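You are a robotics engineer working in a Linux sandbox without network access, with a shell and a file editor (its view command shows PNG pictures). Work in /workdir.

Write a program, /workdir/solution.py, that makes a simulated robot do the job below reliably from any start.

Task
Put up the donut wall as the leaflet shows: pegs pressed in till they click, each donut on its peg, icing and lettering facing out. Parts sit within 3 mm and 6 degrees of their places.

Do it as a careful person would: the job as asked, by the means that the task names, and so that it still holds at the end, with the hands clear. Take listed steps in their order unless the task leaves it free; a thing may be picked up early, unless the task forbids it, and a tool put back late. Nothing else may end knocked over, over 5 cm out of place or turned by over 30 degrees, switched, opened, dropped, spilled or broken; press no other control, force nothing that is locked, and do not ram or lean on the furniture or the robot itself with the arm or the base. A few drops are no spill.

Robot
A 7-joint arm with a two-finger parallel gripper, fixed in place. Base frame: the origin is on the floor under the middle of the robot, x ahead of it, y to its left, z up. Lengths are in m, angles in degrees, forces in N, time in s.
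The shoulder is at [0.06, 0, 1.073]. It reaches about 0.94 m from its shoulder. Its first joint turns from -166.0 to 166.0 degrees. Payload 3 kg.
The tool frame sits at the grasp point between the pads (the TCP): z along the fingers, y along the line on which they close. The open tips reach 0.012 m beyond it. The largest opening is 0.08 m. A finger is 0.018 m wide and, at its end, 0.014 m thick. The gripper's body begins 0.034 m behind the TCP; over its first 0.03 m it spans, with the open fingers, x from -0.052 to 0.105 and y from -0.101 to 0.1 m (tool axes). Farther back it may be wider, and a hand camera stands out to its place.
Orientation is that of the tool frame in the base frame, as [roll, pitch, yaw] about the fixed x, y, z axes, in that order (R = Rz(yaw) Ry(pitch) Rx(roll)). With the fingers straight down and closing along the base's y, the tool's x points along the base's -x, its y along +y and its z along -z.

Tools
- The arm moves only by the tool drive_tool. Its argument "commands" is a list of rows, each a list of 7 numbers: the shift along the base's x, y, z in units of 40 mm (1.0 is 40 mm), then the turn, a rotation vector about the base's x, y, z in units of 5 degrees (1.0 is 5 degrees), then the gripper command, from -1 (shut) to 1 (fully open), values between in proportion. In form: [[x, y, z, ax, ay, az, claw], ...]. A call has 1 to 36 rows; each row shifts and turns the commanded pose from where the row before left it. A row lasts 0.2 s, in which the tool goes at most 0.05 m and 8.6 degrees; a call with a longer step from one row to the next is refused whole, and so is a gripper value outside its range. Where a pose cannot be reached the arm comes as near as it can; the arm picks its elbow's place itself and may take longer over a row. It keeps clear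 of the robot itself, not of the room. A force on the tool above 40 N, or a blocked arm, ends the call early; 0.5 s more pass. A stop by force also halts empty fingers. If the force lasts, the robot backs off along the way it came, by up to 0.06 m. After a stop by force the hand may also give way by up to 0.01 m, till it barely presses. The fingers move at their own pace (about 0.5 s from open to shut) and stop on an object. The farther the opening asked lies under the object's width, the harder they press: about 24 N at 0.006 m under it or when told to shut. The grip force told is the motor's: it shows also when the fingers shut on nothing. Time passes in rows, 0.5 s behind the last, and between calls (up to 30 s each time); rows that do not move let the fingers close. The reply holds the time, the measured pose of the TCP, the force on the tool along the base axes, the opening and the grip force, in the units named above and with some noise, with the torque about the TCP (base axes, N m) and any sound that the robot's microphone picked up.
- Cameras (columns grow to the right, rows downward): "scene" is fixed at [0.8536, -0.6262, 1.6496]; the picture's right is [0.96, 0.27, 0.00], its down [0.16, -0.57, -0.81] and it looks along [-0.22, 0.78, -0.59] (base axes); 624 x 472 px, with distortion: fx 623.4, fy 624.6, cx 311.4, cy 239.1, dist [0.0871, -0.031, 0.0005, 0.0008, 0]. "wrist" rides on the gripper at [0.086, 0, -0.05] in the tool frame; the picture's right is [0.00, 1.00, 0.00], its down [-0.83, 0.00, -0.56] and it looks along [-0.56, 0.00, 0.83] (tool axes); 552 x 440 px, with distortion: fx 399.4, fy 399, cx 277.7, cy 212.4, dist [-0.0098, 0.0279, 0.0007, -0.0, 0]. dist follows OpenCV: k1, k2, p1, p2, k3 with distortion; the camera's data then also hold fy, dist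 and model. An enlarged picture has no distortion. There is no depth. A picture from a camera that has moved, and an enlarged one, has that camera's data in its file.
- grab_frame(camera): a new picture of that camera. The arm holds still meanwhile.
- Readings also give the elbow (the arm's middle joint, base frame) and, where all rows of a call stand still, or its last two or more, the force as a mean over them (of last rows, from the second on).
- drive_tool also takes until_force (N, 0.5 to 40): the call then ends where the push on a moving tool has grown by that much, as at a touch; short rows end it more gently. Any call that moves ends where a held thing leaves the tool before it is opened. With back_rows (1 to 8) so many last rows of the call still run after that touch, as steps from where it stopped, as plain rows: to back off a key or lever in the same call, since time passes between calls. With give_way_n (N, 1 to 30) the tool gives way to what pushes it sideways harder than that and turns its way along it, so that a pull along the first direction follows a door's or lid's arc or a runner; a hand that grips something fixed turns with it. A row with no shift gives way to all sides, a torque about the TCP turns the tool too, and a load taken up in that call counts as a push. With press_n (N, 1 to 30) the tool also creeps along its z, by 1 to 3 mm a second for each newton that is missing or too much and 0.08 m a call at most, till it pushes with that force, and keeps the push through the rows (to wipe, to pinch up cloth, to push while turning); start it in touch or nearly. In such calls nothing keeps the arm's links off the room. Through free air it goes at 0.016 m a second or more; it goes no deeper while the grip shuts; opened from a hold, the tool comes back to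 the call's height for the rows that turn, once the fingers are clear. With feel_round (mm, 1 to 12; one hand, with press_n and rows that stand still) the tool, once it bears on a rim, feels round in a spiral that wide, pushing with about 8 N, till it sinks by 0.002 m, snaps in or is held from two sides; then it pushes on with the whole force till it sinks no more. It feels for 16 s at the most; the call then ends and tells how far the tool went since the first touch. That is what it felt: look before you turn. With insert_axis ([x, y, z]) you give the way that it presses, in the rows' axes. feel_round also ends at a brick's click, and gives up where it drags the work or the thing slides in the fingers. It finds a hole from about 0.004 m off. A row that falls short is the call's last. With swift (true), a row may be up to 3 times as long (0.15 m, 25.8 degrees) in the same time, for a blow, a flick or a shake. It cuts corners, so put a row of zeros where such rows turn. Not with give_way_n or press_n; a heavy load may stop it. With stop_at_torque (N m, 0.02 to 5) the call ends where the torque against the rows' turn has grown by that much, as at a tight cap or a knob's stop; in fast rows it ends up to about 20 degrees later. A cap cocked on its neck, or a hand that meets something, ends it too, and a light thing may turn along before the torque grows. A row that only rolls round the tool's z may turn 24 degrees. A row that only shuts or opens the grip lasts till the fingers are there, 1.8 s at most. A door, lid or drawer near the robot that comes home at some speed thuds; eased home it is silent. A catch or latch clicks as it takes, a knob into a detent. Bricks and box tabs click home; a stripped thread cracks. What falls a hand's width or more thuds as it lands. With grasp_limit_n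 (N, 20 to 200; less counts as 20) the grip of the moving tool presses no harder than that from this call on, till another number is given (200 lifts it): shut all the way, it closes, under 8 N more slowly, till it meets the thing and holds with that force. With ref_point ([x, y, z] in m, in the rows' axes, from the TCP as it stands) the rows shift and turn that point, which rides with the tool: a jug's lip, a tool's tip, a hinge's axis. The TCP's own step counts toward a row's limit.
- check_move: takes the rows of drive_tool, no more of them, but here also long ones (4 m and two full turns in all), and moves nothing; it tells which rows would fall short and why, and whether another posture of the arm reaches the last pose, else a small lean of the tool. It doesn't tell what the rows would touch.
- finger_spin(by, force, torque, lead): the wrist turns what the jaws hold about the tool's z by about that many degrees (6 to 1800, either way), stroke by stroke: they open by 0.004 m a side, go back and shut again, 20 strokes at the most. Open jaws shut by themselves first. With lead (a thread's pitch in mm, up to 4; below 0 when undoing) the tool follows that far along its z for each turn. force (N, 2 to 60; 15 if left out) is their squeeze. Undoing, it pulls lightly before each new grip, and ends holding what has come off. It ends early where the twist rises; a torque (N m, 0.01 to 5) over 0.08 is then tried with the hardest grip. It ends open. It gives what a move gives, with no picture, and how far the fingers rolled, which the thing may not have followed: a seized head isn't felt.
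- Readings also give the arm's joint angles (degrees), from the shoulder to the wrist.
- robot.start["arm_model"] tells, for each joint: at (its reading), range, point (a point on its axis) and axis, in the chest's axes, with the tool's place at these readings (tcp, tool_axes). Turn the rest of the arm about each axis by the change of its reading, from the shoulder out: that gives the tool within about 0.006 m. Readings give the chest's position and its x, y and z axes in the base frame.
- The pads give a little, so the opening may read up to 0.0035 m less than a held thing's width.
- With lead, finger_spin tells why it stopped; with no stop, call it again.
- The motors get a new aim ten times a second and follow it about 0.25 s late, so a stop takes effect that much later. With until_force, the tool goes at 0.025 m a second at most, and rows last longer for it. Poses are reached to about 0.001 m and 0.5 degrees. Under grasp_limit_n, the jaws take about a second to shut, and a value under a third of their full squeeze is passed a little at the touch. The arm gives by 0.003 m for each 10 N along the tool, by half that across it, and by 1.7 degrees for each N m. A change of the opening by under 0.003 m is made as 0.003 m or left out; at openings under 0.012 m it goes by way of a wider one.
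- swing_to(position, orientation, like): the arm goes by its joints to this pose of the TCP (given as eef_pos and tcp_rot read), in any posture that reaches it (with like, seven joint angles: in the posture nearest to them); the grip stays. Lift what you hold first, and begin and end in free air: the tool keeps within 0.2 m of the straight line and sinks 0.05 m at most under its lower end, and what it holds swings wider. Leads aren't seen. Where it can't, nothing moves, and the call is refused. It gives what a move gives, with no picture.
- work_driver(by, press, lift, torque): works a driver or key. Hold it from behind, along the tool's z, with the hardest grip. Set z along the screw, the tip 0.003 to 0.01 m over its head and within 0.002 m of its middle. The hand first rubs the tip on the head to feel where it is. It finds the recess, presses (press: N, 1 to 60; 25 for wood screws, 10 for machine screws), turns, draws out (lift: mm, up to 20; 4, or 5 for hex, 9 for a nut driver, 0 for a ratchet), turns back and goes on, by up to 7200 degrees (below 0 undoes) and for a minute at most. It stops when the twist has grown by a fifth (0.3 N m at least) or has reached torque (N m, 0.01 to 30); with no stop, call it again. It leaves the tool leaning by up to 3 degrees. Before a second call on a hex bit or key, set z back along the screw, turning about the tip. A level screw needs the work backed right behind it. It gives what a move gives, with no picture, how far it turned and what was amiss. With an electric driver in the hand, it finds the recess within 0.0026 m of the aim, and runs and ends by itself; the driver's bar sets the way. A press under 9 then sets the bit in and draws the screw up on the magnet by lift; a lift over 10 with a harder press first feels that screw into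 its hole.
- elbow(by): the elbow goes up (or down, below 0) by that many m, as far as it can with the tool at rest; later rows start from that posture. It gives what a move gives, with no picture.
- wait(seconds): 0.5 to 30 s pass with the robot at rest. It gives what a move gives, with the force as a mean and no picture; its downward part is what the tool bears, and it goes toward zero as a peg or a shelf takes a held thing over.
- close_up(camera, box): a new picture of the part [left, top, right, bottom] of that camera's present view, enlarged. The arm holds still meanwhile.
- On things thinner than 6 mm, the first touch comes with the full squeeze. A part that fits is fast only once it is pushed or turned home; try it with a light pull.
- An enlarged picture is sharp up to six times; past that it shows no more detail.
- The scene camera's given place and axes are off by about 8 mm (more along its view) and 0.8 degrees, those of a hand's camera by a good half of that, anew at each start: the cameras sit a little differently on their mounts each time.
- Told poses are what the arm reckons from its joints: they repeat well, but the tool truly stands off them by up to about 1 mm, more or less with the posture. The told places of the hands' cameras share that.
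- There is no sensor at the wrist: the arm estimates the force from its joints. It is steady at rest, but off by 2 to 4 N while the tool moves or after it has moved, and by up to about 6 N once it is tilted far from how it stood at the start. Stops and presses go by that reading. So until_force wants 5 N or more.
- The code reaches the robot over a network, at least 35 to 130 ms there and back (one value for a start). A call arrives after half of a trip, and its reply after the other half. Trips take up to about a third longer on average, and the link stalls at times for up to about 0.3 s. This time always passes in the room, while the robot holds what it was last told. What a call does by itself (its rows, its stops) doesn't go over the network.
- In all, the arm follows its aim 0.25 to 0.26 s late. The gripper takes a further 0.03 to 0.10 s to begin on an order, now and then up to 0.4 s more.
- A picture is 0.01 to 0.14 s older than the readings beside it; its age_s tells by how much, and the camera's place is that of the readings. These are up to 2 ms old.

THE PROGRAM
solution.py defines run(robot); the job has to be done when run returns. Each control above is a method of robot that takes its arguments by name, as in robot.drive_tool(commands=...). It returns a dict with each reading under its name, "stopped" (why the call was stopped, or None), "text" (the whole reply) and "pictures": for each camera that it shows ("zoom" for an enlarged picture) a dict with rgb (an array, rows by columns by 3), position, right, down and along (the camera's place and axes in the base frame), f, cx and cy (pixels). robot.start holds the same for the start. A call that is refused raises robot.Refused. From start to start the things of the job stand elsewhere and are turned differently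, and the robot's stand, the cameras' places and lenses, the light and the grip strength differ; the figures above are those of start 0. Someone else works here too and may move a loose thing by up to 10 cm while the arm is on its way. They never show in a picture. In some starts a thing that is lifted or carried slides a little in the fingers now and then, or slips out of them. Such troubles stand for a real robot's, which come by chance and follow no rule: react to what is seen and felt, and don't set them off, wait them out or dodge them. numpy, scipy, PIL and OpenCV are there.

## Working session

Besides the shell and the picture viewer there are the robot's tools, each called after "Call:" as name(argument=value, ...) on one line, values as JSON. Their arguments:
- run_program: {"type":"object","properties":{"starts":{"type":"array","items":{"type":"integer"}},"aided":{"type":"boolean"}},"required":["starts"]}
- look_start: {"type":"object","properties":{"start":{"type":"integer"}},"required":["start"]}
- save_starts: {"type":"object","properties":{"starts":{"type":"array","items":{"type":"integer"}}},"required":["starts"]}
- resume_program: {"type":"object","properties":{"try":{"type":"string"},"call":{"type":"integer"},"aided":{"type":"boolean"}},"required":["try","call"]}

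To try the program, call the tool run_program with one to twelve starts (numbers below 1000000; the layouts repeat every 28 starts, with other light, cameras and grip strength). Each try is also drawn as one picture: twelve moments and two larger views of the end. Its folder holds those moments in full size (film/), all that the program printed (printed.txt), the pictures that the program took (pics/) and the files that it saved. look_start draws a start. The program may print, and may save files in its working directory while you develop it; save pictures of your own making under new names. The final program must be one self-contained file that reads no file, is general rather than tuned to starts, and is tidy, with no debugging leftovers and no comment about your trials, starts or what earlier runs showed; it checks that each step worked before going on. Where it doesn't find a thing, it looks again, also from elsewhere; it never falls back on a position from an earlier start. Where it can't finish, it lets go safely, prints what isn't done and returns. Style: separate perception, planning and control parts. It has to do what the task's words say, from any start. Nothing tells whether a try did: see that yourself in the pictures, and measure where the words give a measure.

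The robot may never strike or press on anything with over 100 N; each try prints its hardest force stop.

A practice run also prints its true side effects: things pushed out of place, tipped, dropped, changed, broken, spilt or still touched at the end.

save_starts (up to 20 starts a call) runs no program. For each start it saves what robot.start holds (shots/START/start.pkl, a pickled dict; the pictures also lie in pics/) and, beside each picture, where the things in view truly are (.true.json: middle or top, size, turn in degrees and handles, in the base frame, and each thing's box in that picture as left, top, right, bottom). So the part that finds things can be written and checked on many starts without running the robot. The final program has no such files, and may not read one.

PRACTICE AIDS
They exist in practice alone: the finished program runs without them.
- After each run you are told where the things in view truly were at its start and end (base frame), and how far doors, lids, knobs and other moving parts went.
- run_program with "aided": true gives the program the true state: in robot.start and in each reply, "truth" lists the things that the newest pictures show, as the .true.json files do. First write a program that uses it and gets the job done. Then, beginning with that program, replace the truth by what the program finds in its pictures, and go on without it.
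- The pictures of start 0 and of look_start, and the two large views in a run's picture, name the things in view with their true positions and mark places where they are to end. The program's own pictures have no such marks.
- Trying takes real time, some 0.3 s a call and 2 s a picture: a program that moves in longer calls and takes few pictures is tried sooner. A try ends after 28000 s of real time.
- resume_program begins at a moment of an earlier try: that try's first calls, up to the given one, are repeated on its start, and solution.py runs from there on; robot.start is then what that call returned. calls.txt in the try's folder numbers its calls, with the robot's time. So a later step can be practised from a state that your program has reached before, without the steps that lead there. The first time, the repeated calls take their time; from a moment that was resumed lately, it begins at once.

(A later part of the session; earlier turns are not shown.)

```bash
cd /workdir && cat src/d1_arm.py src/d2_bench.py dev/dbg.py
```

```text
# ------------------------------------------------------------------------------------------------
# Control: the arm
# ------------------------------------------------------------------------------------------------
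class Dropped(Trouble):
    """The held thing has left the fingers."""


# What the hand carries: its boxes and the direction to keep up, in the tool frame; a check that it
# is still there; and the tool's pose at which it was taken.
Load = collections.namedtuple("Load", "boxes up present origin", defaults=((), None, None, None))


class Arm:
    """Moves the robot and keeps track of its commanded pose, its grip and what it has heard."""

    def __init__(self, robot, room):
        self.robot, self.room = robot, room
        self.reading = robot.start
        self.aim = self.tool
        self.width, self.load = 0.08, Load()
        self.mount, self.gain = np.eye(4), np.ones(3)
        self.clicked = False
        self.random = np.random.default_rng(0)

    @property
    def tool(self):
        rotation = Rotation.from_euler("xyz", self.reading["tcp_rot"], degrees=True)
        return pose(rotation.as_matrix(), self.reading["eef_pos"])

    @property
    def joints(self):
        return np.radians(self.reading["joint angles"])

    @property
    def opening(self):
        return self.reading["opening"]

    @property
    def squeeze(self):
        return self.reading["grip_force"]

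    @property
    def alarmed(self):
        """Whether the last call was cut short since the grip went slack."""
        return "left the tool" in (self.reading["stopped"] or "")

    def _note(self, reading):
        self.reading = reading
        self.clicked |= any("heard" in line and ("snap" in line or "click" in line) for line in reading["text"].splitlines())
        if reading["stopped"]:
            self.aim = self.tool
        if self.load.present and (self.alarmed or self.opening < 0.005 or self.squeeze < 0.4) and not self.load.present():
            self.load = Load()
            raise Dropped("it slipped out of the fingers")

    def _drive(self, steps, **options):
        """Runs rows of (shift, rotation vector). Returns whether all of them ran."""
        claw = float(np.clip(self.width / 0.04 - 1, -1, 1))
        rows = [[*map(float, way / 0.04), *map(float, twist / 5), claw] for way, twist in steps]
        for first in range(0, len(rows), 36):
            self._note(self.robot.drive_tool(commands=rows[first:first + 36], **options))
            if self.reading["stopped"]:
                return False
        return True

    def toward(self, goal, speed=0.15, **options):
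        """Moves the commanded pose in a straight line to the goal. Returns whether it got there."""
        for _ in range(4):
            way, twist = difference(self.aim, goal)
            rows = max(np.linalg.norm(way) / (0.2 * speed), np.linalg.norm(twist) / min(7.0, 60 * speed))
            shares = np.ones(1 + int(rows)) if rows < 2 else np.r_[0.3, 0.7, np.ones(int(rows)), 0.6, 0.2]
            self.aim = goal
            if self._drive([(way * share, twist * share) for share in shares / shares.sum()], **options):
                return True
            if not self.alarmed:
                break
        return False

    def move(self, goal, speed=0.15):
        """A move through free air, which has to arrive."""
        self.toward(goal, speed)
        distance, angle = apart(self.tool, goal)
        if distance > 0.008 or angle > 4:
            self.aim = self.tool
            raise Trouble("the arm did not get to where it was sent")

    def arrive(self, goal, speed=0.08, point=(0, 0, 0)):
        """A move through free air that brings this point of the tool exactly to its place."""
        self.move(goal, speed)
        for _ in range(2):
            miss = carry(goal, point) - carry(self.tool, point)
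            if np.linalg.norm(miss) < 0.0007:
                break
            self.toward(shift(0.7 * miss) @ self.aim, speed)
        if apart(self.aim, self.tool)[0] > 0.002:
            self.aim = self.tool

    def press(self, newtons, axis, feel=None):
        """Pushes along the axis, if asked feeling round for a hole first."""
        options = {"feel_round": feel} if feel else {}
        self._drive([(np.zeros(3), np.zeros(3))] * 10, press_n=newtons, insert_axis=list(map(float, axis)), **options)
        self.aim = self.tool

    def grip(self, width, newtons=200):
        self.width = width
        self._drive([(np.zeros(3), np.zeros(3))], grasp_limit_n=newtons)

    def feels_something(self):
        """Whether the fingers, which are not shut, still press on anything."""
        return any(self.robot.wait(seconds=0.5)["grip_force"] > 0.45 for _ in range(3))

    def rest(self, seconds):
        self._note(self.robot.wait(seconds=seconds))

    def _swing(self, joints, splits=2):
        tool = forward(joints)[0]
        with warnings.catch_warnings():
            warnings.simplefilter("ignore")
            angles = Rotation.from_matrix(tool[:3, :3]).as_euler("xyz", degrees=True)
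        try:
            reading = self.robot.swing_to(position=place(tool).tolist(), orientation=angles.tolist(),
                                          like=np.degrees(joints).tolist())
        except self.robot.Refused:
            return splits > 0 and self._swing((self.joints + joints) / 2, splits - 1) and self._swing(joints, splits - 1)
        self.aim = tool
        self._note(reading)
        return not reading["stopped"]

    def get_clear(self):
        """Draws the hand back along its fingers, or lifts it, if it is close to something."""
        tools = [self.tool, self.tool @ shift(0, 0, -0.06), shift(0, 0, 0.06) @ self.tool]
        here, back, up = self.room.hand_gap(tools, self.opening, self.load.boxes, but=["unseen"])
        if here < 0.008 and max(back, up) > here:
            self.toward(tools[1] if back > min(up, 0.008) else tools[2], 0.05, until_force=15)

    def travel(self, goal):
        """Goes to a posture by a route that keeps clear of the room, and a load low over the table."""
        for margin, detour in ((0.035, 0.03), (0.025, 0.07), (0.025, 0.15), (0.025, 9), (0.015, 9), (0.015, 9)):
            held = self.opening, self.load.boxes, self.load.up
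            route = self.room.route(self.joints, goal, held, margin, detour if self.load.boxes else 9, self.random)
            if route is None:
                self.get_clear()
                continue
            stops = [self.joints]
            for node in route:
                stops += list(np.linspace(stops[-1], node, 2 + int(joint_distance(stops[-1], node) / 1.3))[1:])
            if all(self._swing(stop) for stop in stops[1:]):
                return
        raise Trouble("found no way for the arm")

    def look(self):
        return Picture(self.robot.grab_frame(camera="wrist")["pictures"]["wrist"], self.mount, self.gain, self.opening)


# ------------------------------------------------------------------------------------------------
# Control: looking and handling
# ------------------------------------------------------------------------------------------------
SURVEY = {"left": (-0.05, 0.30), "right": (-0.08, -0.27), "front": (-0.15, 0.0), "behind": (0.12, 0.16),
          "far left": (-0.08, 0.46), "far right": (-0.15, -0.40)}
SCREENS = ("foot", "board", "board holder", "leaflet", "letters", "hung sign", "hung donuts", "load")


class Bench:
    """The table and what is known to be on it; finds things, takes them and puts them down."""

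    def __init__(self, robot):
        self.room = Room()
        self.arm = Arm(robot, self.room)
        self.table = None
        self.loose_donuts, self.mishaps = [], []

    def look(self, but=()):
        """A picture in which the big things that are known, but for those named, count as hiding the view."""
        picture = self.arm.look()
        things = {**self.room.things, "load": [box.moved(picture.tool) for box in self.arm.load.boxes]}
        return picture.behind([box for name in SCREENS if name not in but for box in things.get(name, [])], 0.003)

    def begin(self, options, sequel=lambda option: option):
        """Goes to the beginning of the best option, and returns that option or None."""
        option = self.room.choose(options, self.arm.joints, sequel)
        if option:
            self.arm.travel(option.joints)
        return option

    def view(self, target, azimuths, elevations, distance, but=()):
        """A picture of the target from the handiest of these directions, or None."""
        for further in (0, 0.06, 0.14):
            if self.begin(views(self.room, target, azimuths, elevations, distance + further)):
                return self.look(but)
        return None

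    def close_views(self, target, distance, elevations=(62, 72, 50), but=()):
        """Pictures of the target, each from another side."""
        azimuths = heading(target - SHOULDER) + np.array([-45, 45, -20, 20, 0, -70, 70, -100, 100, -135, 135, 180])
        for _ in range(3):
            picture = len(azimuths) and self.view(target, azimuths, elevations, distance, but)
            if not picture:
                return
            yield picture
            askew = np.abs(np.sin(np.radians(azimuths - heading(target - picture.eye))))
            azimuths = azimuths[np.argsort(-askew)][:np.sum(askew > 0.6)]

    def survey(self, first, but=(), everywhere=True):
        """Wide pictures of the table: of the parts named first, then of the others, then from other sides."""
        names = list(first) + [name for name in SURVEY if name not in first and everywhere]
        for side, distance in ((0, 0.52), (50, 0.42))[:1 + everywhere]:
            for name in names:
                target = carry(self.table, (*SURVEY[name], 0))
                azimuths = heading(target - SHOULDER) + np.array([side, -side, side + 25, -side - 25])
                picture = self.view(target, azimuths, (78, 70, 62, 54), distance, but)
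                if picture:
                    yield picture

    def note_donuts(self, donuts):
        self.loose_donuts = donuts
        self.room.things["donuts"] = [box for _, donut in donuts for box in donut_boxes(donut)]

    def see_donuts(self, picture):
        """Takes in the loose donuts that the picture shows, and forgets those that it shows to be gone."""
        def gone(face, donut):
            return (picture.shows(carry(donut, grid([-0.03, 0.03], [-0.03, 0.03], [0]))).all()
                    and picture.looks_down_on(place(donut)) and face_of(picture, donut) != face)

        seen = [item for item in find_donuts(picture, [donut for _, donut in self.loose_donuts]) if self.on_table(item[1])]
        self.note_donuts(seen + [(face, donut) for face, donut in self.loose_donuts
                                 if all(apart(donut, other)[0] > 0.035 for _, other in seen) and not gone(face, donut)])
        return seen

    def other_donuts(self, donut):
        return [(face, other) for face, other in self.loose_donuts if apart(other, donut)[0] > 0.033]

    def find_fallen(self, shape, pictures, known, first=()):
        """Follows up these spots, then the shape's paints in wide pictures. Gives each find with its close pictures."""
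        size, tried = 2 * np.abs(np.concatenate(list(shape.surfaces.values()))).max(), []
        for spot in itertools.chain(first, (spot for picture in pictures for spot in patches(picture, shape, known)[:4])):
            if self.on_table(shift(spot)) and all(np.linalg.norm(spot - other) > 0.035 for other in tried):
                tried.append(spot)
                self.room.things["fallen"] = [Box.on(standing(*spot[:2], 0), [size + 0.02] * 3)]
                close = list(self.close_views(spot, 0.11 + 1.3 * size, (58, 68, 48)))
                self.room.things["fallen"] = []
                thing = locate(close, shape, spot, known) if len(close) > 1 else None
                if thing is not None:
                    self.see_donuts(close[0])
                    yield thing, close

    def on_table(self, thing):
        return self.room.inside(place(thing)) > -0.015

    def mishaps_at(self, thing):
        """How often something went wrong at the place of this thing."""
        return sum(apart(thing, other)[0] < 0.02 for other in self.mishaps)

    def descend(self, tool, width):
        """Brings the open fingers round a thing; raises if they meet something on the way."""
        arm = self.arm
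        arm.width = width
        self.room.grasps_tried.append(tool)
        arm.move(tool @ shift(0, 0, -0.03))
        before = arm.reading["force"][2]
        arm.toward(tool, 0.05, until_force=8)
        if apart(arm.tool, tool)[0] > 0.003 and arm.reading["stopped"]:
            arm.move(arm.tool @ shift(0, 0, -0.04))
            raise Trouble("the fingers met something")
        bears = arm.reading["force"][2] > before + 4.5
        arm.arrive(shift(0, 0, max(place(arm.tool)[2] - place(tool)[2], 0) + 0.0015) @ tool if bears else tool)

    def hold(self, boxes, present, upright=False):
        """Notes that the things in these boxes are now in the hand."""
        back = inverse(self.arm.tool)
        self.arm.load = Load([box.moved(back) for box in boxes], back[:3, 2] if upright else None, present, self.arm.tool)

    def pinch(self, tool, width, thickness, boxes, upright=False):
        """Takes hold of a rigid thing of this thickness."""
        arm = self.arm
        self.descend(tool, width)
        arm.grip(0)
        if abs(arm.opening - thickness) > 0.004:
            self.let_go(width, 0.06)
            raise Trouble("the fingers missed their hold")
        self.hold(boxes, lambda: arm.opening > 0.005, upright)

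    def let_go(self, width, back):
        """Opens the fingers and draws the hand back along them."""
        self.arm.load = Load()
        self.arm.grip(width)
        self.arm.move(self.arm.aim @ shift(0, 0, -back))

    def set_down(self, tool):
        """Lowers the held thing from above this pose of the tool till it stands, and lets go of it."""
        self.arm.toward(shift(0, 0, -0.002) @ tool, 0.05, until_force=6)
        self.let_go(min(self.arm.opening + 0.022, 0.08), 0.06)

    def put_back(self):
        """Returns the held thing to where it was taken; failing that, sets it down where it is."""
        arm, origin = self.arm, self.arm.load.origin
        try:
            if self.begin([Option(0, [shift(0, 0, 0.05) @ origin, origin])]):
                arm.arrive(shift(0, 0, 0.03) @ origin)
        finally:
            if arm.load.boxes:
                self.set_down(shift(0, 0, (place(origin) - place(arm.tool))[2]) @ arm.tool)

    def see_table(self):
        """A wide picture of the table before the foot."""
        picture = next(self.survey(["front"]), None)
        if not picture:
            raise Trouble("found no view of the table")
        self.see_donuts(picture)
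        return picture

    def plan_move(self, table, options, resting, boxes, sequel=lambda thing: True):
        """One of these grasps, and a place that is free in the picture and from which the sequel is possible; or Nones.

        `resting` turns a grasp's hold into the thing's pose over a spot and the hold in which it is let go there.
        """
        clearance, room, places = clearance_in(table), self.room.supposing(unseen=[], sign=[]), {}

        def place_for(option):
            rest, hold = resting(option.hold)
            key = (rest @ hold).round(3).tobytes(), rest.round(3).tobytes()
            if key not in places:
                spots = [spot._replace(hold=spot.hold @ rest) for spot in free_places(room, clearance, rest @ hold, boxes(rest))]
                places[key] = room.choose_first(spots, option.joints, lambda spot: sequel(spot.hold))[0]
            return places[key]

        return self.room.choose_first(options, self.arm.joints, place_for)

    def put_down(self, option):
        """Sets the held thing down in one of the free places."""
        self.arm.travel(option.joints)
        self.arm.move(shift(0, 0, 0.025) @ option.tools[1])
        self.set_down(option.tools[1])
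import json, io, contextlib
class Spy:
    """wraps the robot: keeps truth and an index of pictures"""
    def __init__(s,robot):
        s._r=robot; s.start=robot.start; s.Refused=robot.Refused; s.n=0; s.index=[]; s.truth=list(robot.start.get('truth',[])); s.tag=''; s.last=robot.start; s.pics=0
    def __getattr__(s,name):
        f=getattr(s._r,name)
        def call(**kw):
            s.n+=1
            step=s.where().split('>begin')[0] if name=='swing_to' and s.arm.load.boxes else ''
            if step in s.drops and s.drops[step][0]>0 and s.rng.random()<s.drops[step][1]:
                s.drops[step][0]-=1; q=s.arm.joints+s.rng.uniform(0.15,1)*(np.radians(kw['like'])-s.arm.joints); T=forward(q)[0]
                s._r.swing_to(position=place(T).tolist(),orientation=Rotation.from_matrix(T[:3,:3]).as_euler('xyz',degrees=True).tolist(),like=np.degrees(q).tolist())
                s._r.drive_tool(commands=[[0,0,0,0,0,0,0.6]]*2); s._r.wait(seconds=1); r=s._r.drive_tool(commands=[[0,0,0,0,0,0,s.arm.width/0.04-1]]*6); s.n+=3
                r['grip_force']=0.0; s.last=r; s.log('## INJECT %s %s'%(carry(inverse(s.arm.room.middle),place(T)).round(3),r['text'].count('thud'))); return r
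            try: r=f(**kw)
            except s.Refused as e: s.log('%d REFUSED %s %s'%(s.n,name,e)); raise
            if 'eef_pos' in r:
                s.last=r
                extra=[l for l in r['text'].splitlines() if l.startswith(('heard','the tool went'))]
                s.log('%d %s %s t %.0f p %s F %s op %.4f g %.1f q %s %s %s'%(s.n,name,{k:v for k,v in kw.items() if k not in('commands','position','orientation','like','insert_axis')} or '',r['time'],r['eef_pos'],r['force'],r['opening'],r['grip_force'],np.round(r['joint angles']).astype(int).tolist(),(r['stopped'] or '')[:70],extra or ''))
            if r.get('pictures'):
                s.truth=r.get('truth',[]); s.pics+=1
                s.index.append(dict(n=s.n,tag=s.where(),kind=list(r['pictures'])[0],opening=s.last['opening'],truth=s.truth,mount=s.arm.mount.tolist(),gain=np.array(s.arm.gain).tolist()))
                json.dump(s.index,open('index.json','w'))
                s.log('%d PIC #%d %s'%(s.n,s.pics-1,s.where()))
                if kw.get('camera')=='scene':
                    for t in s.truth:
                        if t['centre'][2]<0.815 and ('ring donut' in t['name'] and (t['tilt']>3 or carry(inverse(s.arm.room.middle),t['centre'])[1]>-0.15) or 'donut sign' in t['name'] or 'donut peg' in t['name'] and t['tilt']>5): s.log('## LIES %s %s tilt %s'%(t['name'][:12],carry(inverse(s.arm.room.middle),t['centre']).round(3),t['tilt']))
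            return r
        return call
    arm=None; drops={}; rng=np.random.default_rng(1)
    def where(s):
        import traceback
        return '>'.join(f.name+(':%d'%f.lineno)*0 for f in traceback.extract_stack() if f.name not in('call','where','look','run','<module>','<lambda>','attempt','do','<genexpr>','<listcomp>','hang_donuts') and 'solution' in f.filename)
    def log(s,t):
        with open('log.txt','a') as f: f.write(t+'\n')
    def things(s,name): return [t for t in s.truth if name in t['name']]
```

Call:
run_program(starts=[41,47,53,35,29,32,36,37], aided=true)

```text
start 41: the program ran to its end; ended at 2113 s after 1290 calls; force stops 0; side effects: dw pink0 on the floor; picture: runs/025_start41/film.png
truly, at the start (base frame, m): peg board middle [0.326, 0.787, 0.856], turned 57.0 degrees; donut sign middle [0.494, 0.614, 0.761], turned 48.0 degrees; pink ring donut middle [0.48, 0.41, 0.75], turned -111.0 degrees; brown ring donut middle [0.777, 0.351, 0.75], turned -47.0 degrees; white ring donut middle [0.772, 0.036, 0.757], turned -117.0 degrees; white ring donut middle [0.544, 0.339, 0.75], turned 152.0 degrees; pink ring donut middle [0.609, 0.242, 0.75], turned 107.0 degrees; brown ring donut middle [0.766, 0.213, 0.757], turned -159.0 degrees; donut peg middle [0.32, 0.453, 0.773], turned -14.0 degrees; donut peg middle [0.332, 0.5, 0.773], turned -14.0 degrees; donut peg middle [0.343, 0.546, 0.773], turned -14.0 degrees; donut peg middle [0.366, 0.441, 0.773], turned -14.0 degrees; donut peg middle [0.378, 0.488, 0.773], turned -14.0 degrees; donut peg middle [0.39, 0.534, 0.773], turned -14.0 degrees; peg holder middle [0.355, 0.494, 0.748], turned -14.0 degrees; marble foot middle [0.629, 0.467, 0.756], turned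 -45.0 degrees
truly, at the end (base frame, m): peg board middle [0.625, 0.464, 0.856], turned -45.0 degrees; donut sign middle [0.611, 0.434, 0.793], turned -30.0 degrees; pink ring donut middle [0.234, 0.278, 0.01], turned 13.0 degrees; brown ring donut middle [0.609, 0.448, 0.903], turned -45.0 degrees; white ring donut middle [0.772, 0.036, 0.757], turned -117.0 degrees; white ring donut middle [0.669, 0.388, 0.903], turned -45.0 degrees; pink ring donut middle [0.549, 0.508, 0.903], turned -42.0 degrees; brown ring donut middle [0.661, 0.38, 0.829], turned -42.0 degrees; donut peg middle [0.609, 0.448, 0.831], turned 135.0 degrees; donut peg middle [0.669, 0.388, 0.905], turned 135.0 degrees; donut peg middle [0.506, 0.585, 0.746], turned -163.0 degrees; donut peg middle [0.67, 0.388, 0.831], turned 135.0 degrees; donut peg middle [0.549, 0.508, 0.906], turned 138.0 degrees; donut peg middle [0.609, 0.448, 0.906], turned -114.0 degrees; marble foot middle [0.629, 0.467, 0.756], turned -45.0 degrees; peg holder middle [0.355, 0.495, 0.748], turned -14.0 degrees

start 47: the program ran to its end; ended at 2012 s after 1215 calls; force stops 1, the hardest at 40 N; side effects: none; picture: runs/025_start47/film.png
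truly, at the start (base frame, m): peg board middle [0.209, 0.712, 0.856], turned 29.0 degrees; donut sign middle [0.625, 0.647, 0.761], turned 150.0 degrees; pink ring donut middle [0.5, 0.322, 0.75], turned -86.0 degrees; brown ring donut middle [0.71, 0.002, 0.75], turned 19.0 degrees; white ring donut middle [0.631, 0.128, 0.757], turned 113.0 degrees; white ring donut middle [0.484, 0.212, 0.75], turned 112.0 degrees; pink ring donut middle [0.364, 0.388, 0.75], turned 149.0 degrees; brown ring donut middle [0.757, 0.081, 0.75], turned 117.0 degrees; donut peg middle [0.242, 0.554, 0.773], turned -59.0 degrees; donut peg middle [0.283, 0.579, 0.773], turned -59.0 degrees; donut peg middle [0.324, 0.604, 0.773], turned -59.0 degrees; donut peg middle [0.267, 0.513, 0.773], turned -59.0 degrees; donut peg middle [0.308, 0.538, 0.773], turned -59.0 degrees; donut peg middle [0.349, 0.563, 0.773], turned -59.0 degrees; slate platter middle [0.667, 0.19, 0.743], turned -45.0 degrees
truly, at the end (base frame, m): peg board middle [0.555, 0.463, 0.856], turned -45.0 degrees; donut sign middle [0.22, 0.488, 0.75], turned -50.0 degrees; pink ring donut middle [0.479, 0.506, 0.903], turned 137.0 degrees; brown ring donut middle [0.539, 0.446, 0.903], turned -44.0 degrees; white ring donut middle [0.631, 0.128, 0.757], turned 113.0 degrees; white ring donut middle [0.599, 0.386, 0.903], turned -44.0 degrees; pink ring donut middle [0.539, 0.446, 0.828], turned 135.0 degrees; brown ring donut middle [0.599, 0.386, 0.828], turned 115.0 degrees; donut peg middle [0.599, 0.386, 0.905], turned -45.0 degrees; donut peg middle [0.539, 0.446, 0.905], turned -45.0 degrees; donut peg middle [0.54, 0.447, 0.83], turned 135.0 degrees; donut peg middle [0.479, 0.506, 0.905], turned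 -42.0 degrees; donut peg middle [0.6, 0.387, 0.83], turned -107.0 degrees; donut peg middle [0.391, 0.515, 0.746], turned -41.0 degrees; marble foot middle [0.559, 0.467, 0.756], turned -45.0 degrees; peg holder middle [0.297, 0.557, 0.748], turned -59.0 degrees

start 53: the program ran to its end; ended at 1159 s after 803 calls; force stops 0; side effects: none; picture: runs/025_start53/film.png
truly, at the start (base frame, m): peg board middle [0.226, 0.761, 0.856], turned 20.0 degrees; donut sign middle [0.512, 0.738, 0.761], turned -76.0 degrees; pink ring donut middle [0.392, 0.41, 0.75], turned -43.0 degrees; brown ring donut middle [0.816, 0.144, 0.754], turned -57.0 degrees; white ring donut middle [0.714, 0.037, 0.757], turned 168.0 degrees; white ring donut middle [0.754, 0.203, 0.757], turned -48.0 degrees; pink ring donut middle [0.338, 0.352, 0.75], turned -163.0 degrees; brown ring donut middle [0.877, 0.219, 0.75], turned 43.0 degrees; donut peg middle [0.313, 0.543, 0.773], turned -44.0 degrees; donut peg middle [0.347, 0.577, 0.773], turned -44.0 degrees; donut peg middle [0.38, 0.612, 0.773], turned -44.0 degrees; donut peg middle [0.348, 0.509, 0.773], turned -44.0 degrees; donut peg middle [0.381, 0.544, 0.773], turned -44.0 degrees; donut peg middle [0.414, 0.579, 0.773], turned -44.0 degrees; slate platter middle [0.703, 0.178, 0.743], turned -33.0 degrees
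truly, at the end (base frame, m): peg board middle [0.554, 0.463, 0.856], turned -45.0 degrees; donut sign middle [0.553, 0.462, 0.969], turned -45.0 degrees; pink ring donut middle [0.538, 0.447, 0.828], turned 138.0 degrees; brown ring donut middle [0.599, 0.388, 0.828], turned 133.0 degrees; white ring donut middle [0.597, 0.386, 0.902], turned 134.0 degrees; white ring donut middle [0.478, 0.508, 0.828], turned 131.0 degrees; pink ring donut middle [0.478, 0.507, 0.903], turned -46.0 degrees; brown ring donut middle [0.538, 0.447, 0.903], turned 137.0 degrees; donut peg middle [0.538, 0.448, 0.83], turned 127.0 degrees; donut peg middle [0.478, 0.507, 0.905], turned 135.0 degrees; donut peg middle [0.478, 0.508, 0.83], turned -121.0 degrees; donut peg middle [0.538, 0.447, 0.905], turned -48.0 degrees; donut peg middle [0.598, 0.387, 0.83], turned 134.0 degrees; donut peg middle [0.598, 0.387, 0.905], turned 131.0 degrees; marble foot middle [0.559, 0.467, 0.756], turned -45.0 degrees; peg holder middle [0.364, 0.561, 0.748], turned -44.0 degrees

start 35: the program ran to its end; ended at 1304 s after 918 calls; force stops 0; side effects: none; picture: runs/025_start35/film.png
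truly, at the start (base frame, m): peg board middle [0.331, 0.802, 0.856], turned 32.0 degrees; donut sign middle [0.411, 0.495, 0.761], turned -116.0 degrees; pink ring donut middle [0.506, 0.449, 0.75], turned 77.0 degrees; brown ring donut middle [0.769, 0.385, 0.75], turned 43.0 degrees; white ring donut middle [0.572, 0.28, 0.75], turned 44.0 degrees; white ring donut middle [0.731, 0.281, 0.757], turned -164.0 degrees; pink ring donut middle [0.764, 0.189, 0.757], turned 45.0 degrees; brown ring donut middle [0.901, 0.238, 0.757], turned -147.0 degrees; donut peg middle [0.318, 0.619, 0.773], turned -39.0 degrees; donut peg middle [0.348, 0.656, 0.773], turned -39.0 degrees; donut peg middle [0.378, 0.694, 0.773], turned -39.0 degrees; donut peg middle [0.355, 0.589, 0.773], turned -39.0 degrees; donut peg middle [0.386, 0.626, 0.773], turned -39.0 degrees; donut peg middle [0.416, 0.664, 0.773], turned -39.0 degrees
truly, at the end (base frame, m): peg board middle [0.626, 0.533, 0.856], turned -45.0 degrees; donut sign middle [0.625, 0.532, 0.969], turned -45.0 degrees; pink ring donut middle [0.61, 0.516, 0.828], turned 134.0 degrees; brown ring donut middle [0.67, 0.457, 0.827], turned 132.0 degrees; white ring donut middle [0.671, 0.457, 0.903], turned 136.0 degrees; white ring donut middle [0.551, 0.578, 0.828], turned -46.0 degrees; pink ring donut middle [0.549, 0.576, 0.903], turned 136.0 degrees; brown ring donut middle [0.901, 0.238, 0.757], turned -147.0 degrees; donut peg middle [0.55, 0.577, 0.831], turned 135.0 degrees; donut peg middle [0.67, 0.457, 0.905], turned 135.0 degrees; donut peg middle [0.55, 0.577, 0.905], turned 135.0 degrees; donut peg middle [0.671, 0.457, 0.83], turned 137.0 degrees; donut peg middle [0.61, 0.517, 0.831], turned 136.0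 degrees; donut peg middle [0.395, 0.594, 0.746], turned -38.0 degrees; marble foot middle [0.629, 0.537, 0.756], turned -45.0 degrees; peg holder middle [0.369, 0.64, 0.748], turned -38.0 degrees

start 29: the simulator could not run this start; take another

start 32: the program ran to its end; ended at 1851 s after 1128 calls; force stops 0; side effects: none; picture: runs/025_start32/film.png
truly, at the start (base frame, m): peg board middle [0.248, 0.651, 0.856], turned 42.0 degrees; donut sign middle [0.458, 0.685, 0.761], turned 129.0 degrees; pink ring donut middle [0.922, 0.195, 0.757], turned 101.0 degrees; brown ring donut middle [0.492, 0.322, 0.75], turned -128.0 degrees; white ring donut middle [0.592, 0.235, 0.75], turned 162.0 degrees; white ring donut middle [0.781, 0.198, 0.757], turned 153.0 degrees; pink ring donut middle [0.819, 0.301, 0.757], turned -97.0 degrees; brown ring donut middle [0.852, 0.124, 0.757], turned 146.0 degrees; donut peg middle [0.284, 0.537, 0.773], turned -54.0 degrees; donut peg middle [0.322, 0.565, 0.773], turned -54.0 degrees; donut peg middle [0.361, 0.594, 0.773], turned -54.0 degrees; donut peg middle [0.312, 0.498, 0.773], turned -54.0 degrees; donut peg middle [0.351, 0.527, 0.773], turned -54.0 degrees; donut peg middle [0.389, 0.555, 0.773], turned -54.0 degrees; board holder middle [0.248, 0.651, 0.757], turned -48.0 degrees; peg holder middle [0.336, 0.546, 0.748], turned -54.0 degrees
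truly, at the end (base frame, m): peg board middle [0.626, 0.462, 0.856], turned -45.0 degrees; donut sign middle [0.626, 0.461, 0.969], turned -45.0 degrees; pink ring donut middle [0.55, 0.506, 0.903], turned -45.0 degrees; brown ring donut middle [0.61, 0.446, 0.903], turned -44.0 degrees; white ring donut middle [0.67, 0.385, 0.903], turned -51.0 degrees; white ring donut middle [0.551, 0.508, 0.828], turned 136.0 degrees; pink ring donut middle [0.611, 0.447, 0.828], turned -42.0 degrees; brown ring donut middle [0.671, 0.386, 0.827], turned -46.0 degrees; donut peg middle [0.67, 0.386, 0.905], turned -135.0 degrees; donut peg middle [0.61, 0.446, 0.905], turned 135.0 degrees; donut peg middle [0.55, 0.507, 0.83], turned 135.0 degrees; donut peg middle [0.611, 0.446, 0.83], turned -129.0 degrees; donut peg middle [0.67, 0.386, 0.83], turned 133.0 degrees; donut peg middle [0.55, 0.506, 0.905], turned 135.0 degrees; marble foot middle [0.629, 0.467, 0.756], turned -45.0 degrees; peg holder middle [0.336, 0.546, 0.748], turned -54.0 degrees

start 36: the program ran to its end; ended at 1239 s after 820 calls; force stops 0; side effects: none; picture: runs/025_start36/film.png
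truly, at the start (base frame, m): peg board middle [0.614, 0.56, 0.856], turned -22.0 degrees; donut sign middle [0.705, 0.424, 0.761], turned 39.0 degrees; pink ring donut middle [0.436, 0.22, 0.75], turned -118.0 degrees; brown ring donut middle [0.41, 0.115, 0.75], turned 63.0 degrees; white ring donut middle [0.395, -0.126, 0.755], turned 30.0 degrees; white ring donut middle [0.505, 0.011, 0.75], turned -165.0 degrees; pink ring donut middle [0.654, -0.277, 0.757], turned -165.0 degrees; brown ring donut middle [0.601, -0.063, 0.75], turned 111.0 degrees; donut peg middle [0.419, 0.432, 0.773], turned -119.0 degrees; donut peg middle [0.461, 0.409, 0.773], turned -119.0 degrees; donut peg middle [0.503, 0.386, 0.773], turned -119.0 degrees; donut peg middle [0.396, 0.39, 0.773], turned -119.0 degrees; donut peg middle [0.438, 0.367, 0.773], turned -119.0 degrees; donut peg middle [0.48, 0.344, 0.773], turned -119.0 degrees; peg holder middle [0.449, 0.388, 0.748], turned -119.0 degrees; board holder middle [0.614, 0.56, 0.757], turned -112.0 degrees
truly, at the end (base frame, m): peg board middle [0.62, 0.135, 0.856], turned -90.0 degrees; donut sign middle [0.618, 0.135, 0.969], turned -90.0 degrees; pink ring donut middle [0.598, 0.22, 0.903], turned 90.0 degrees; brown ring donut middle [0.598, 0.135, 0.903], turned -82.0 degrees; white ring donut middle [0.597, 0.049, 0.903], turned 80.0 degrees; white ring donut middle [0.598, 0.22, 0.828], turned 131.0 degrees; pink ring donut middle [0.598, 0.135, 0.828], turned 170.0 degrees; brown ring donut middle [0.597, 0.05, 0.828], turned -80.0 degrees; donut peg middle [0.597, 0.135, 0.905], turned 171.0 degrees; donut peg middle [0.598, 0.22, 0.831], turned -91.0 degrees; donut peg middle [0.598, 0.135, 0.831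], turned -90.0 degrees; donut peg middle [0.597, 0.05, 0.905], turned 90.0 degrees; donut peg middle [0.597, 0.22, 0.905], turned 82.0 degrees; donut peg middle [0.598, 0.05, 0.83], turned 91.0 degrees; marble foot middle [0.625, 0.135, 0.756], turned -90.0 degrees; peg holder middle [0.449, 0.388, 0.748], turned -119.0 degrees

start 37: the program ran to its end; ended at 1814 s after 1092 calls; force stops 0; side effects: none; picture: runs/025_start37/film.png
truly, at the start (base frame, m): peg board middle [0.18, 0.733, 0.856], turned 47.0 degrees; donut sign middle [0.525, 0.76, 0.761], turned -48.0 degrees; pink ring donut middle [0.724, 0.136, 0.756], turned 18.0 degrees; brown ring donut middle [0.451, 0.3, 0.75], turned -32.0 degrees; white ring donut middle [0.425, 0.398, 0.75], turned -132.0 degrees; white ring donut middle [0.585, 0.222, 0.757], turned 33.0 degrees; pink ring donut middle [0.523, 0.368, 0.75], turned -92.0 degrees; brown ring donut middle [0.695, 0.276, 0.757], turned 120.0 degrees; donut peg middle [0.279, 0.493, 0.773], turned -43.0 degrees; donut peg middle [0.312, 0.527, 0.773], turned -43.0 degrees; donut peg middle [0.344, 0.562, 0.773], turned -43.0 degrees; donut peg middle [0.313, 0.46, 0.773], turned -43.0 degrees; donut peg middle [0.346, 0.494, 0.773], turned -43.0 degrees; donut peg middle [0.379, 0.529, 0.773], turned -43.0 degrees; slate platter middle [0.719, 0.255, 0.743], turned -50.0 degrees; marble foot middle [0.559, 0.537, 0.756], turned -45.0 degrees
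truly, at the end (base frame, m): peg board middle [0.556, 0.533, 0.856], turned -45.0 degrees; donut sign middle [0.555, 0.532, 0.969], turned -45.0 degrees; pink ring donut middle [0.724, 0.136, 0.756], turned 18.0 degrees; brown ring donut middle [0.539, 0.517, 0.903], turned -45.0 degrees; white ring donut middle [0.48, 0.578, 0.828], turned 139.0 degrees; white ring donut middle [0.601, 0.457, 0.903], turned 133.0 degrees; pink ring donut middle [0.541, 0.518, 0.828], turned -47.0 degrees; brown ring donut middle [0.599, 0.456, 0.828], turned -42.0 degrees; donut peg middle [0.48, 0.578, 0.831], turned 135.0 degrees; donut peg middle [0.54, 0.517, 0.83], turned 136.0 degrees; donut peg middle [0.54, 0.517, 0.905], turned 135.0 degrees; donut peg middle [0.6, 0.456, 0.905], turned -51.0 degrees; donut peg middle [0.551, 0.477, 0.778], turned -5.0 degrees; donut peg middle [0.6, 0.457, 0.83], turned 53.0 degrees; marble foot middle [0.559, 0.537, 0.756], turned -45.0 degrees; peg holder middle [0.329, 0.51, 0.748], turned -43.0 degrees
```

```bash
cd /workdir; python dev/notes.py 'INJECT|LIES|: |FAIL|located|lies there|lay out' runs/025_start41 runs/025_start47 runs/025_start35 runs/025_start37 | cut -c1-3500
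```

```text
== runs/025_start41
  76 INJECT [-0.02  -0.003  0.284] 0
  76 put_up_sign: it slipped out of the fingers
  82 LIES donut sign [-0.054 -0.009  0.053] tilt 0
  82 LIES white ring d [-0.201 -0.406  0.017] tilt 17
  89 located [0.4811 0.3517 0.8183] [((0.31), (-0.39))]
  100 located [0.5967 0.4207 0.7711] [((0.98), (0.81))]
  106 put_up_sign: the sign is out of reach
  112 located [0.5872 0.4123 0.7818] [((0.46), (0.72))]
  124 located [0.5969 0.4209 0.772 ] [((0.89), (0.82))]
  132 put_up_sign: the sign is not where it was
  139 located [0.5961 0.4204 0.7723] [((0.89), (0.86))]
  143 put_up_sign: the sign is out of reach
  149 located [0.5962 0.4203 0.7713] [((0.93), (0.85))]
  159 located [0.5967 0.4206 0.7716] [((0.93), (0.86))]
  167 put_up_sign: the sign is not where it was
  174 located [0.5959 0.4204 0.7721] [((0.92), (0.86))]
  184 located [0.5963 0.4203 0.7716] [((0.93), (0.86))]
  194 located [0.5936 0.4184 0.7676] [((0.45), (0.59))]
  206 located [0.5987 0.4237 0.7674] [((0.49), (0.78))]
  216 located [0.597  0.4212 0.7709] [((0.94), (0.75))]
  250 INJECT [-0.187  0.135  0.127] 0
  250 press_peg: it slipped out of the fingers
  256 LIES donut peg [-0.14   0.162  0.006] tilt 90
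  335 INJECT [-0.149  0.22   0.162] 0
  335 press_peg: it slipped out of the fingers
  341 LIES donut peg [-0.003  0.171  0.006] tilt 90
  355 located [0.407  0.4675 0.7455] [((0.87), (0.44)), ((0.6), (0.44))]
  372 press_peg: the peg had to be set down anew first
  384 located [0.4697 0.2965 0.7458] [((0.81), (0.49)), ((0.6), (0.48))]
  417 located [0.5007 0.6013 0.7453] [((0.82), (0.46)), ((0.57), (0.44))]
  444 press_peg: no peg was found within reach
  461 located [0.5006 0.6015 0.7459] [((0.83), (0.44)), ((0.56), (0.41))]
  489 press_peg: no peg was found within reach
  506 located [0.5006 0.6011 0.7461] [((0.83), (0.44)), ((0.6), (0.41))]
  554 INJECT [-0.227  0.098  0.127] 0
  562 hang_donut: it slipped out of the fingers
  564 LIES pink ring do [-0.242  0.163  0.019] tilt 152
  581 located [0.3434 0.4114 0.7573] [((0.6), (0.81))]
  583 lay out 3.536023915077902 [ 0.7431  0.      0.6691 -0.0013] [-0.9272  0.      0.3746  0.0326]
  606 hang_donut: the donut had to be laid out first
  624 INJECT [-0.246  0.187  0.147] 0
  632 hang_donut: it slipped out of the fingers
  661 located [0.5112 0.5333 0.7597] [((0.32), (-0.01))]
  679 located [0.3186 0.8023 0.7594] [(0.0, (-0.01))]
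  737 INJECT [-0.096 -0.001  0.157] 0
  745 hang_donut: it slipped out of the fingers
  747 LIES brown ring d [-0.084  0.046  0.026] tilt 65
  770 located [0.536  0.439  0.7657] [((0.69), (0.46))]
  773 lay out 2.0207100706701313 [-0.4067  0.     -0.9135  0.0046] [0.2588 0.     0.9659 0.0167]
  795 hang_donut: the donut had to be laid out first
  820 INJECT [-0.036 -0.366  0.1  ] 0
  828 hang_donut: it slipped out of the fingers
  920 located [0.3098 0.7658 0.7629] [(0.0, (-0.0))]
  929 located [0.3012 0.7635 0.7585] [((0.0), (0.0))]
  939 located [0.354  0.8134 0.7444] [(0.0, (0.0))]
  965 located [0.5465 0.5392 0.8124] [((0.08), (-0.12))]
  991 located [0.5323 0.5586 0.7463] [((0.06), (0.01))]
  1011 located [0.3507 0.7932 0.756 ] [(0.0, (-0.01))]
  1027 located [0.6092 0.151  0.8063] [((0.16), (-0.74))]
  1027 hang_donut: no pink donut was found
  1058 located [0.5459 0.539  0.8121] [((0.16), (-0.13))]
  1077 located [0.3506 0.8077 0.7436] [(0.0, (0.0))]
  1092 located [0.6199 0.1493 0.7973] [((0.18), (-0.82))]
  1120 located [0.5501 0.5409 0.8029] [((0.03), (-0.13))]
  1143 located [0.3376 0.8068 0.763 ] [((0.0), (0.0))]
  1152 located [0.3106 0.7826 0.7463] [(0.0, (0.0))]
  1156 hang_donut: no pink donut was found
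  1176 located [0.3299 0.7979 0.7641] [(0.0, (-0.04))]
  1220 located [0.5459 0.5427 0.8092] [((0.04), (-0.13))]
  1239 located [0.3621 0.8056 0.7467] [(0.0, (-0.0))]
  1289 LIES donut sign [-0.035 -0.01   0.053] tilt 0
== runs/025_start47
  74 INJECT [-0.118  0.093  0.266] 0
  74 put_up_sign: it slipped out of the fingers
  80 LIES donut sign [-0.103  0.106  0.01 ] tilt 90
  87 located [0.3604 0.4634 0.8106] [((0.25), (0.2))]
  99 located [0.3956 0.4537 0.7502] [((0.97), (0.9))]
  114 put_up_sign: the fingers missed their hold
  122 located [0.4017 0.4525 0.7497] [((0.97), (0.88))]
  141 put_up_sign: the sign had to be set down anew first
  149 located [0.2724 0.4299 0.805 ] [((0.96), (0.17))]
  160 located [0.2724 0.4299 0.8053] [((0.96), (0.21))]
  172 drive_tool  t 283 p [0.2838, 0.4364, 0.9032] F [-2.5, -1.9, -0.7] op 0.0000 g 33.7 stopped in row 6: the held thing left the tool; the commanded pose is
  172 put_up_sign: it slipped out of the fingers
  174 LIES donut sign [-0.212  0.173  0.065] tilt 90
  183 located [0.2676 0.4272 0.8045] [((0.9), (0.06))]
  197 located [0.2678 0.4269 0.8048] [((0.98), (0.24))]
  202 put_up_sign: the sign is not where it was
  210 located [0.2675 0.427  0.8047] [((0.95), (0.1))]
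  224 located [0.2676 0.4269 0.805 ] [((0.98), (0.27))]
  229 put_up_sign: the sign is not where it was
  238 located [0.2606 0.4251 0.8126] [((0.52), (0.04))]
  279 located [0.2678 0.4269 0.8049] [((0.99), (0.28))]
  321 INJECT [-0.153  0.226  0.142] 0
  321 press_peg: it slipped out of the fingers
  327 LIES donut peg [-0.175  0.24   0.033] tilt 13
  327 LIES donut peg [-0.083  0.152  0.006] tilt 90
  429 INJECT [-0.172  0.238  0.14 ] 0
  429 press_peg: it slipped out of the fingers
  480 located [0.4015 0.5262 0.7458] [((0.82), (0.47)), ((0.57), (0.52))]
  504 press_peg: no peg was found within reach
  519 located [0.4019 0.5266 0.7453] [((0.71), (0.49)), ((0.51), (0.51))]
  543 press_peg: no peg was found within reach
  558 located [0.4017 0.5264 0.7452] [((0.83), (0.48)), ((0.65), (0.5))]
  609 INJECT [-0.1    0.019  0.151] 0
  617 hang_donut: it slipped out of the fingers
  619 LIES pink ring do [-0.083  0.021  0.026] tilt 66
  639 located [0.4836 0.4217 0.7653] [((0.72), (0.73))]
  641 lay out 2.4812942677658043 [ 0.7431  0.     -0.6691  0.0054] [-0.2588  0.      0.9659  0.0167]
  669 drive_tool  t 1175 p [0.3806, 0.4067, 0.8096] F [-1.2, -1.2, 1.9] op 0.0490 g 1.4 stopped in row 2: the force on the tool passed its limit at 40 N (the
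  669 hang_donut: the arm did not get to where it was sent
  694 located [0.4835 0.4208 0.766 ] [((0.69), (0.75))]
  696 lay out 2.4586672712841717 [-0.4067  0.     -0.9135  0.0073] [0.     0.     1.     0.0139]
  721 hang_donut: the donut had to be laid out first
  745 INJECT [-0.102  0.04   0.179] 0
  753 hang_donut: it slipped out of the fingers
  774 located [0.4373 0.3959 0.7488] [((0.9), (0.76))]
  777 lay out 7.75963596913911 [ 0.4067  0.      0.9135 -0.0073] [-0.9272  0.      0.3746  0.0562]
  805 hang_donut: the donut had to be laid out first
  828 INJECT [-0.097  0.032  0.163] 0
  836 hang_donut: it slipped out of the fingers
  838 LIES pink ring do [-0.092  0.095  0.027] tilt 90
  866 INJECT [-0.15  -0.067  0.097] 0
  874 hang_donut: it slipped out of the fingers
  899 hang_donut: found no way to lay the donut out
  1041 lay out 1.5198125561376452 [-0.5878  0.     -0.809   0.0016] [0.2588 0.     0.9659 0.0191]
  1045 lies there 0.47 0.0015 0.56
  1063 hang_donut: the donut had to be laid out first
  1080 located [0.4901 0.3008 0.7662] [((0.85), (0.74))]
  1082 lay out 1.3046143153065244 [ 0.9945  0.     -0.1045  0.0002] [-0.5    0.     0.866  0.021]
  1104 hang_donut: the donut had to be laid out first
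  1214 LIES donut sign [-0.222  0.254  0.01 ] tilt 90
== runs/025_start35
  59 INJECT [-0.167  0.13   0.11 ] 0
  59 put_up_sign: it slipped out of the fingers
  65 LIES donut sign [-0.168  0.137  0.021] tilt 0
  73 located [0.4213 0.5077 0.7402] [((0.88), (0.83))]
  149 INJECT [-0.105  0.126  0.149] 0
  149 press_peg: it slipped out of the fingers
  155 LIES donut peg [-0.148  0.106  0.006] tilt 90
  212 INJECT [-0.134  0.306  0.163] 0
  212 press_peg: it slipped out of the fingers
  218 LIES donut peg [-0.101  0.374  0.006] tilt 90
  231 located [0.451  0.4853 0.7459] [((0.93), (0.41)), ((0.66), (0.4))]
  242 press_peg: the fingers missed their hold
  258 located [0.3859 0.5806 0.7457] [((0.67), (0.42)), ((0.53), (0.37))]
  279 located [0.318  0.7226 0.7459] [((0.84), (0.49)), ((0.63), (0.47))]
  295 press_peg: the peg had to be set down anew first
  309 located [0.3861 0.5808 0.7457] [((0.68), (0.41)), ((0.59), (0.37))]
  319 located [0.4414 0.4044 0.7463] [((0.83), (0.43)), ((0.67), (0.43))]
  353 located [0.3859 0.5805 0.7457] [((0.72), (0.4)), ((0.53), (0.36))]
  380 press_peg: no peg was found within reach
  396 located [0.3858 0.5808 0.7458] [((0.72), (0.39)), ((0.53), (0.36))]
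  423 press_peg: no peg was found within reach
  439 located [0.3856 0.5804 0.7462] [((0.74), (0.39)), ((0.53), (0.34))]
  487 INJECT [-0.162  0.01   0.085] 0
  495 hang_donut: it slipped out of the fingers
  520 INJECT [-0.17   0.005  0.098] 0
  528 hang_donut: it slipped out of the fingers
  530 LIES donut peg [-0.126  0.216  0.006] tilt 90
  556 INJECT [-0.161 -0.26   0.126] 0
  564 hang_donut: it slipped out of the fingers
  587 INJECT [-0.175 -0.18   0.132] 0
  595 hang_donut: it slipped out of the fingers
  597 LIES pink ring do [-0.1   -0.158  0.01 ] tilt 180
  616 located [0.6778 0.3464 0.7495] [((0.94), (0.78))]
  619 lay out 8.162202491213655 [ 0.4067  0.      0.9135 -0.0073] [-0.9272  0.      0.3746  0.0562]
  643 hang_donut: the donut had to be laid out first
  654 drive_tool {'grasp_limit_n': 20} t 962 p [0.3864, 0.4559, 0.7544] F [-0.4, -0.6, 1.2] op 0.0502 g 0.1 stopped in row 1: the held thing left the tool; the commanded po
== runs/025_start37
  76 INJECT [-0.004 -0.018  0.29 ] 0
  76 put_up_sign: it slipped out of the fingers
  82 LIES donut sign [-0.127 -0.078  0.01 ] tilt 90
  82 LIES pink ring do [-0.16  -0.398  0.016] tilt 17
  89 located [0.2639 0.638  0.8204] [((0.25), (-0.47))]
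  100 located [0.5082 0.3716 0.7498] [((0.96), (0.86))]
  127 put_up_sign: the sign had to be set down anew first
  134 located [0.3568 0.3845 0.8044] [((0.97), (0.6))]
  164 INJECT [-0.169 -0.143  0.137] 0
  164 press_peg: it slipped out of the fingers
  170 LIES donut peg [-0.043 -0.033  0.038] tilt 90
  182 INJECT [-0.134 -0.077  0.102] 0
  182 press_peg: it slipped out of the fingers
  188 LIES donut peg [-0.142 -0.086  0.006] tilt 90
  292 located [0.5128 0.3851 0.7452] [((0.89), (0.42)), ((0.66), (0.38))]
  309 press_peg: the peg had to be set down anew first
  321 located [0.2093 0.569  0.7455] [((0.88), (0.51)), ((0.7), (0.49))]
  364 located [0.5254 0.5035 0.7535] [(0.0, (0.0)), (0.0, (-0.0))]
  387 located [0.5382 0.487  0.7335] [(0.0, (-0.0)), (0.0, (-0.0))]
  399 press_peg: no peg was found within reach
  419 located [0.526  0.497  0.7641] [(0.0, (-0.01)), (0.0, (-0.0))]
  436 located [0.5661 0.4922 0.7503] [(0.0, (-0.0)), (0.0, (0.0))]
  455 press_peg: no peg was found within reach
  476 located [0.507  0.5493 0.7552] [(0.0, (0.0)), (0.0, (0.0))]
  492 located [0.5518 0.4884 0.7573] [(0.0, (-0.0)), (0.0, (-0.0))]
  529 INJECT [-0.216 -0.09   0.129] 0
  537 hang_donut: it slipped out of the fingers
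  539 LIES brown ring d [-0.263 -0.04   0.01 ] tilt 180
  554 located [0.4004 0.3173 0.7491] [((0.8), (0.79))]
  556 lay out 7.75963596913911 [ 0.4067  0.      0.9135 -0.0073] [-0.9272  0.      0.3746  0.0562]
  581 hang_donut: the donut had to be laid out first
  630 INJECT [-0.204 -0.149  0.229] 0
  638 hang_donut: it slipped out of the fingers
  702 hang_donut: it slipped out of the fingers
  725 INJECT [-0.136 -0.156  0.116] 0
  733 hang_donut: it slipped out of the fingers
  758 INJECT [-0.094  0.052  0.102] 0
  766 hang_donut: it slipped out of the fingers
  785 located [0.3786 0.1918 0.7526] [((0.21), (0.56))]
  799 located [0.8968 0.3391 0.8097] [((0.27), (0.92))]
  811 located [0.447  0.5418 0.7844] [((0.24), (0.74))]
  824 located [0.1126 0.447  0.7472] [((0.18), (0.48))]
  832 located [0.01   0.9268 0.7426] [((0.31), (-0.17))]
  842 located [0.4225 0.5751 0.7874] [((0.23), (0.54))]
  851 located [0.3799 0.5786 0.8122] [((0.14), (-0.08))]
  870 located [0.019  0.9148 0.745 ] [((0.24), (-0.25))]
  880 located [0.4819 0.6419 0.7898] [((0.48), (0.32))]
  889 located [0.0263 0.522  0.7616] [((0.19), (0.63))]
  899 located [0.6531 0.2606 0.7856] [((0.31), (-0.18))]
  908 located [0.7392 0.0079 0.7424] [((0.25), (0.92))]
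  924 located [0.4408 0.5246 0.7673] [((0.6), (0.66))]
  927 lay out 2.142888216693823 [ 0.9511  0.     -0.309   0.0015] [-0.5    0.     0.866  0.021]
  954 hang_donut: the donut had to be laid out first
  1071 drive_tool {'grasp_limit_n': 20} t 1787 p [0.5964, 0.4541, 0.8281] F [-0.8, -3.4, -3.0] op 0.0503 g 0.1 stopped in row 1: the held thing left the tool; the commanded
```

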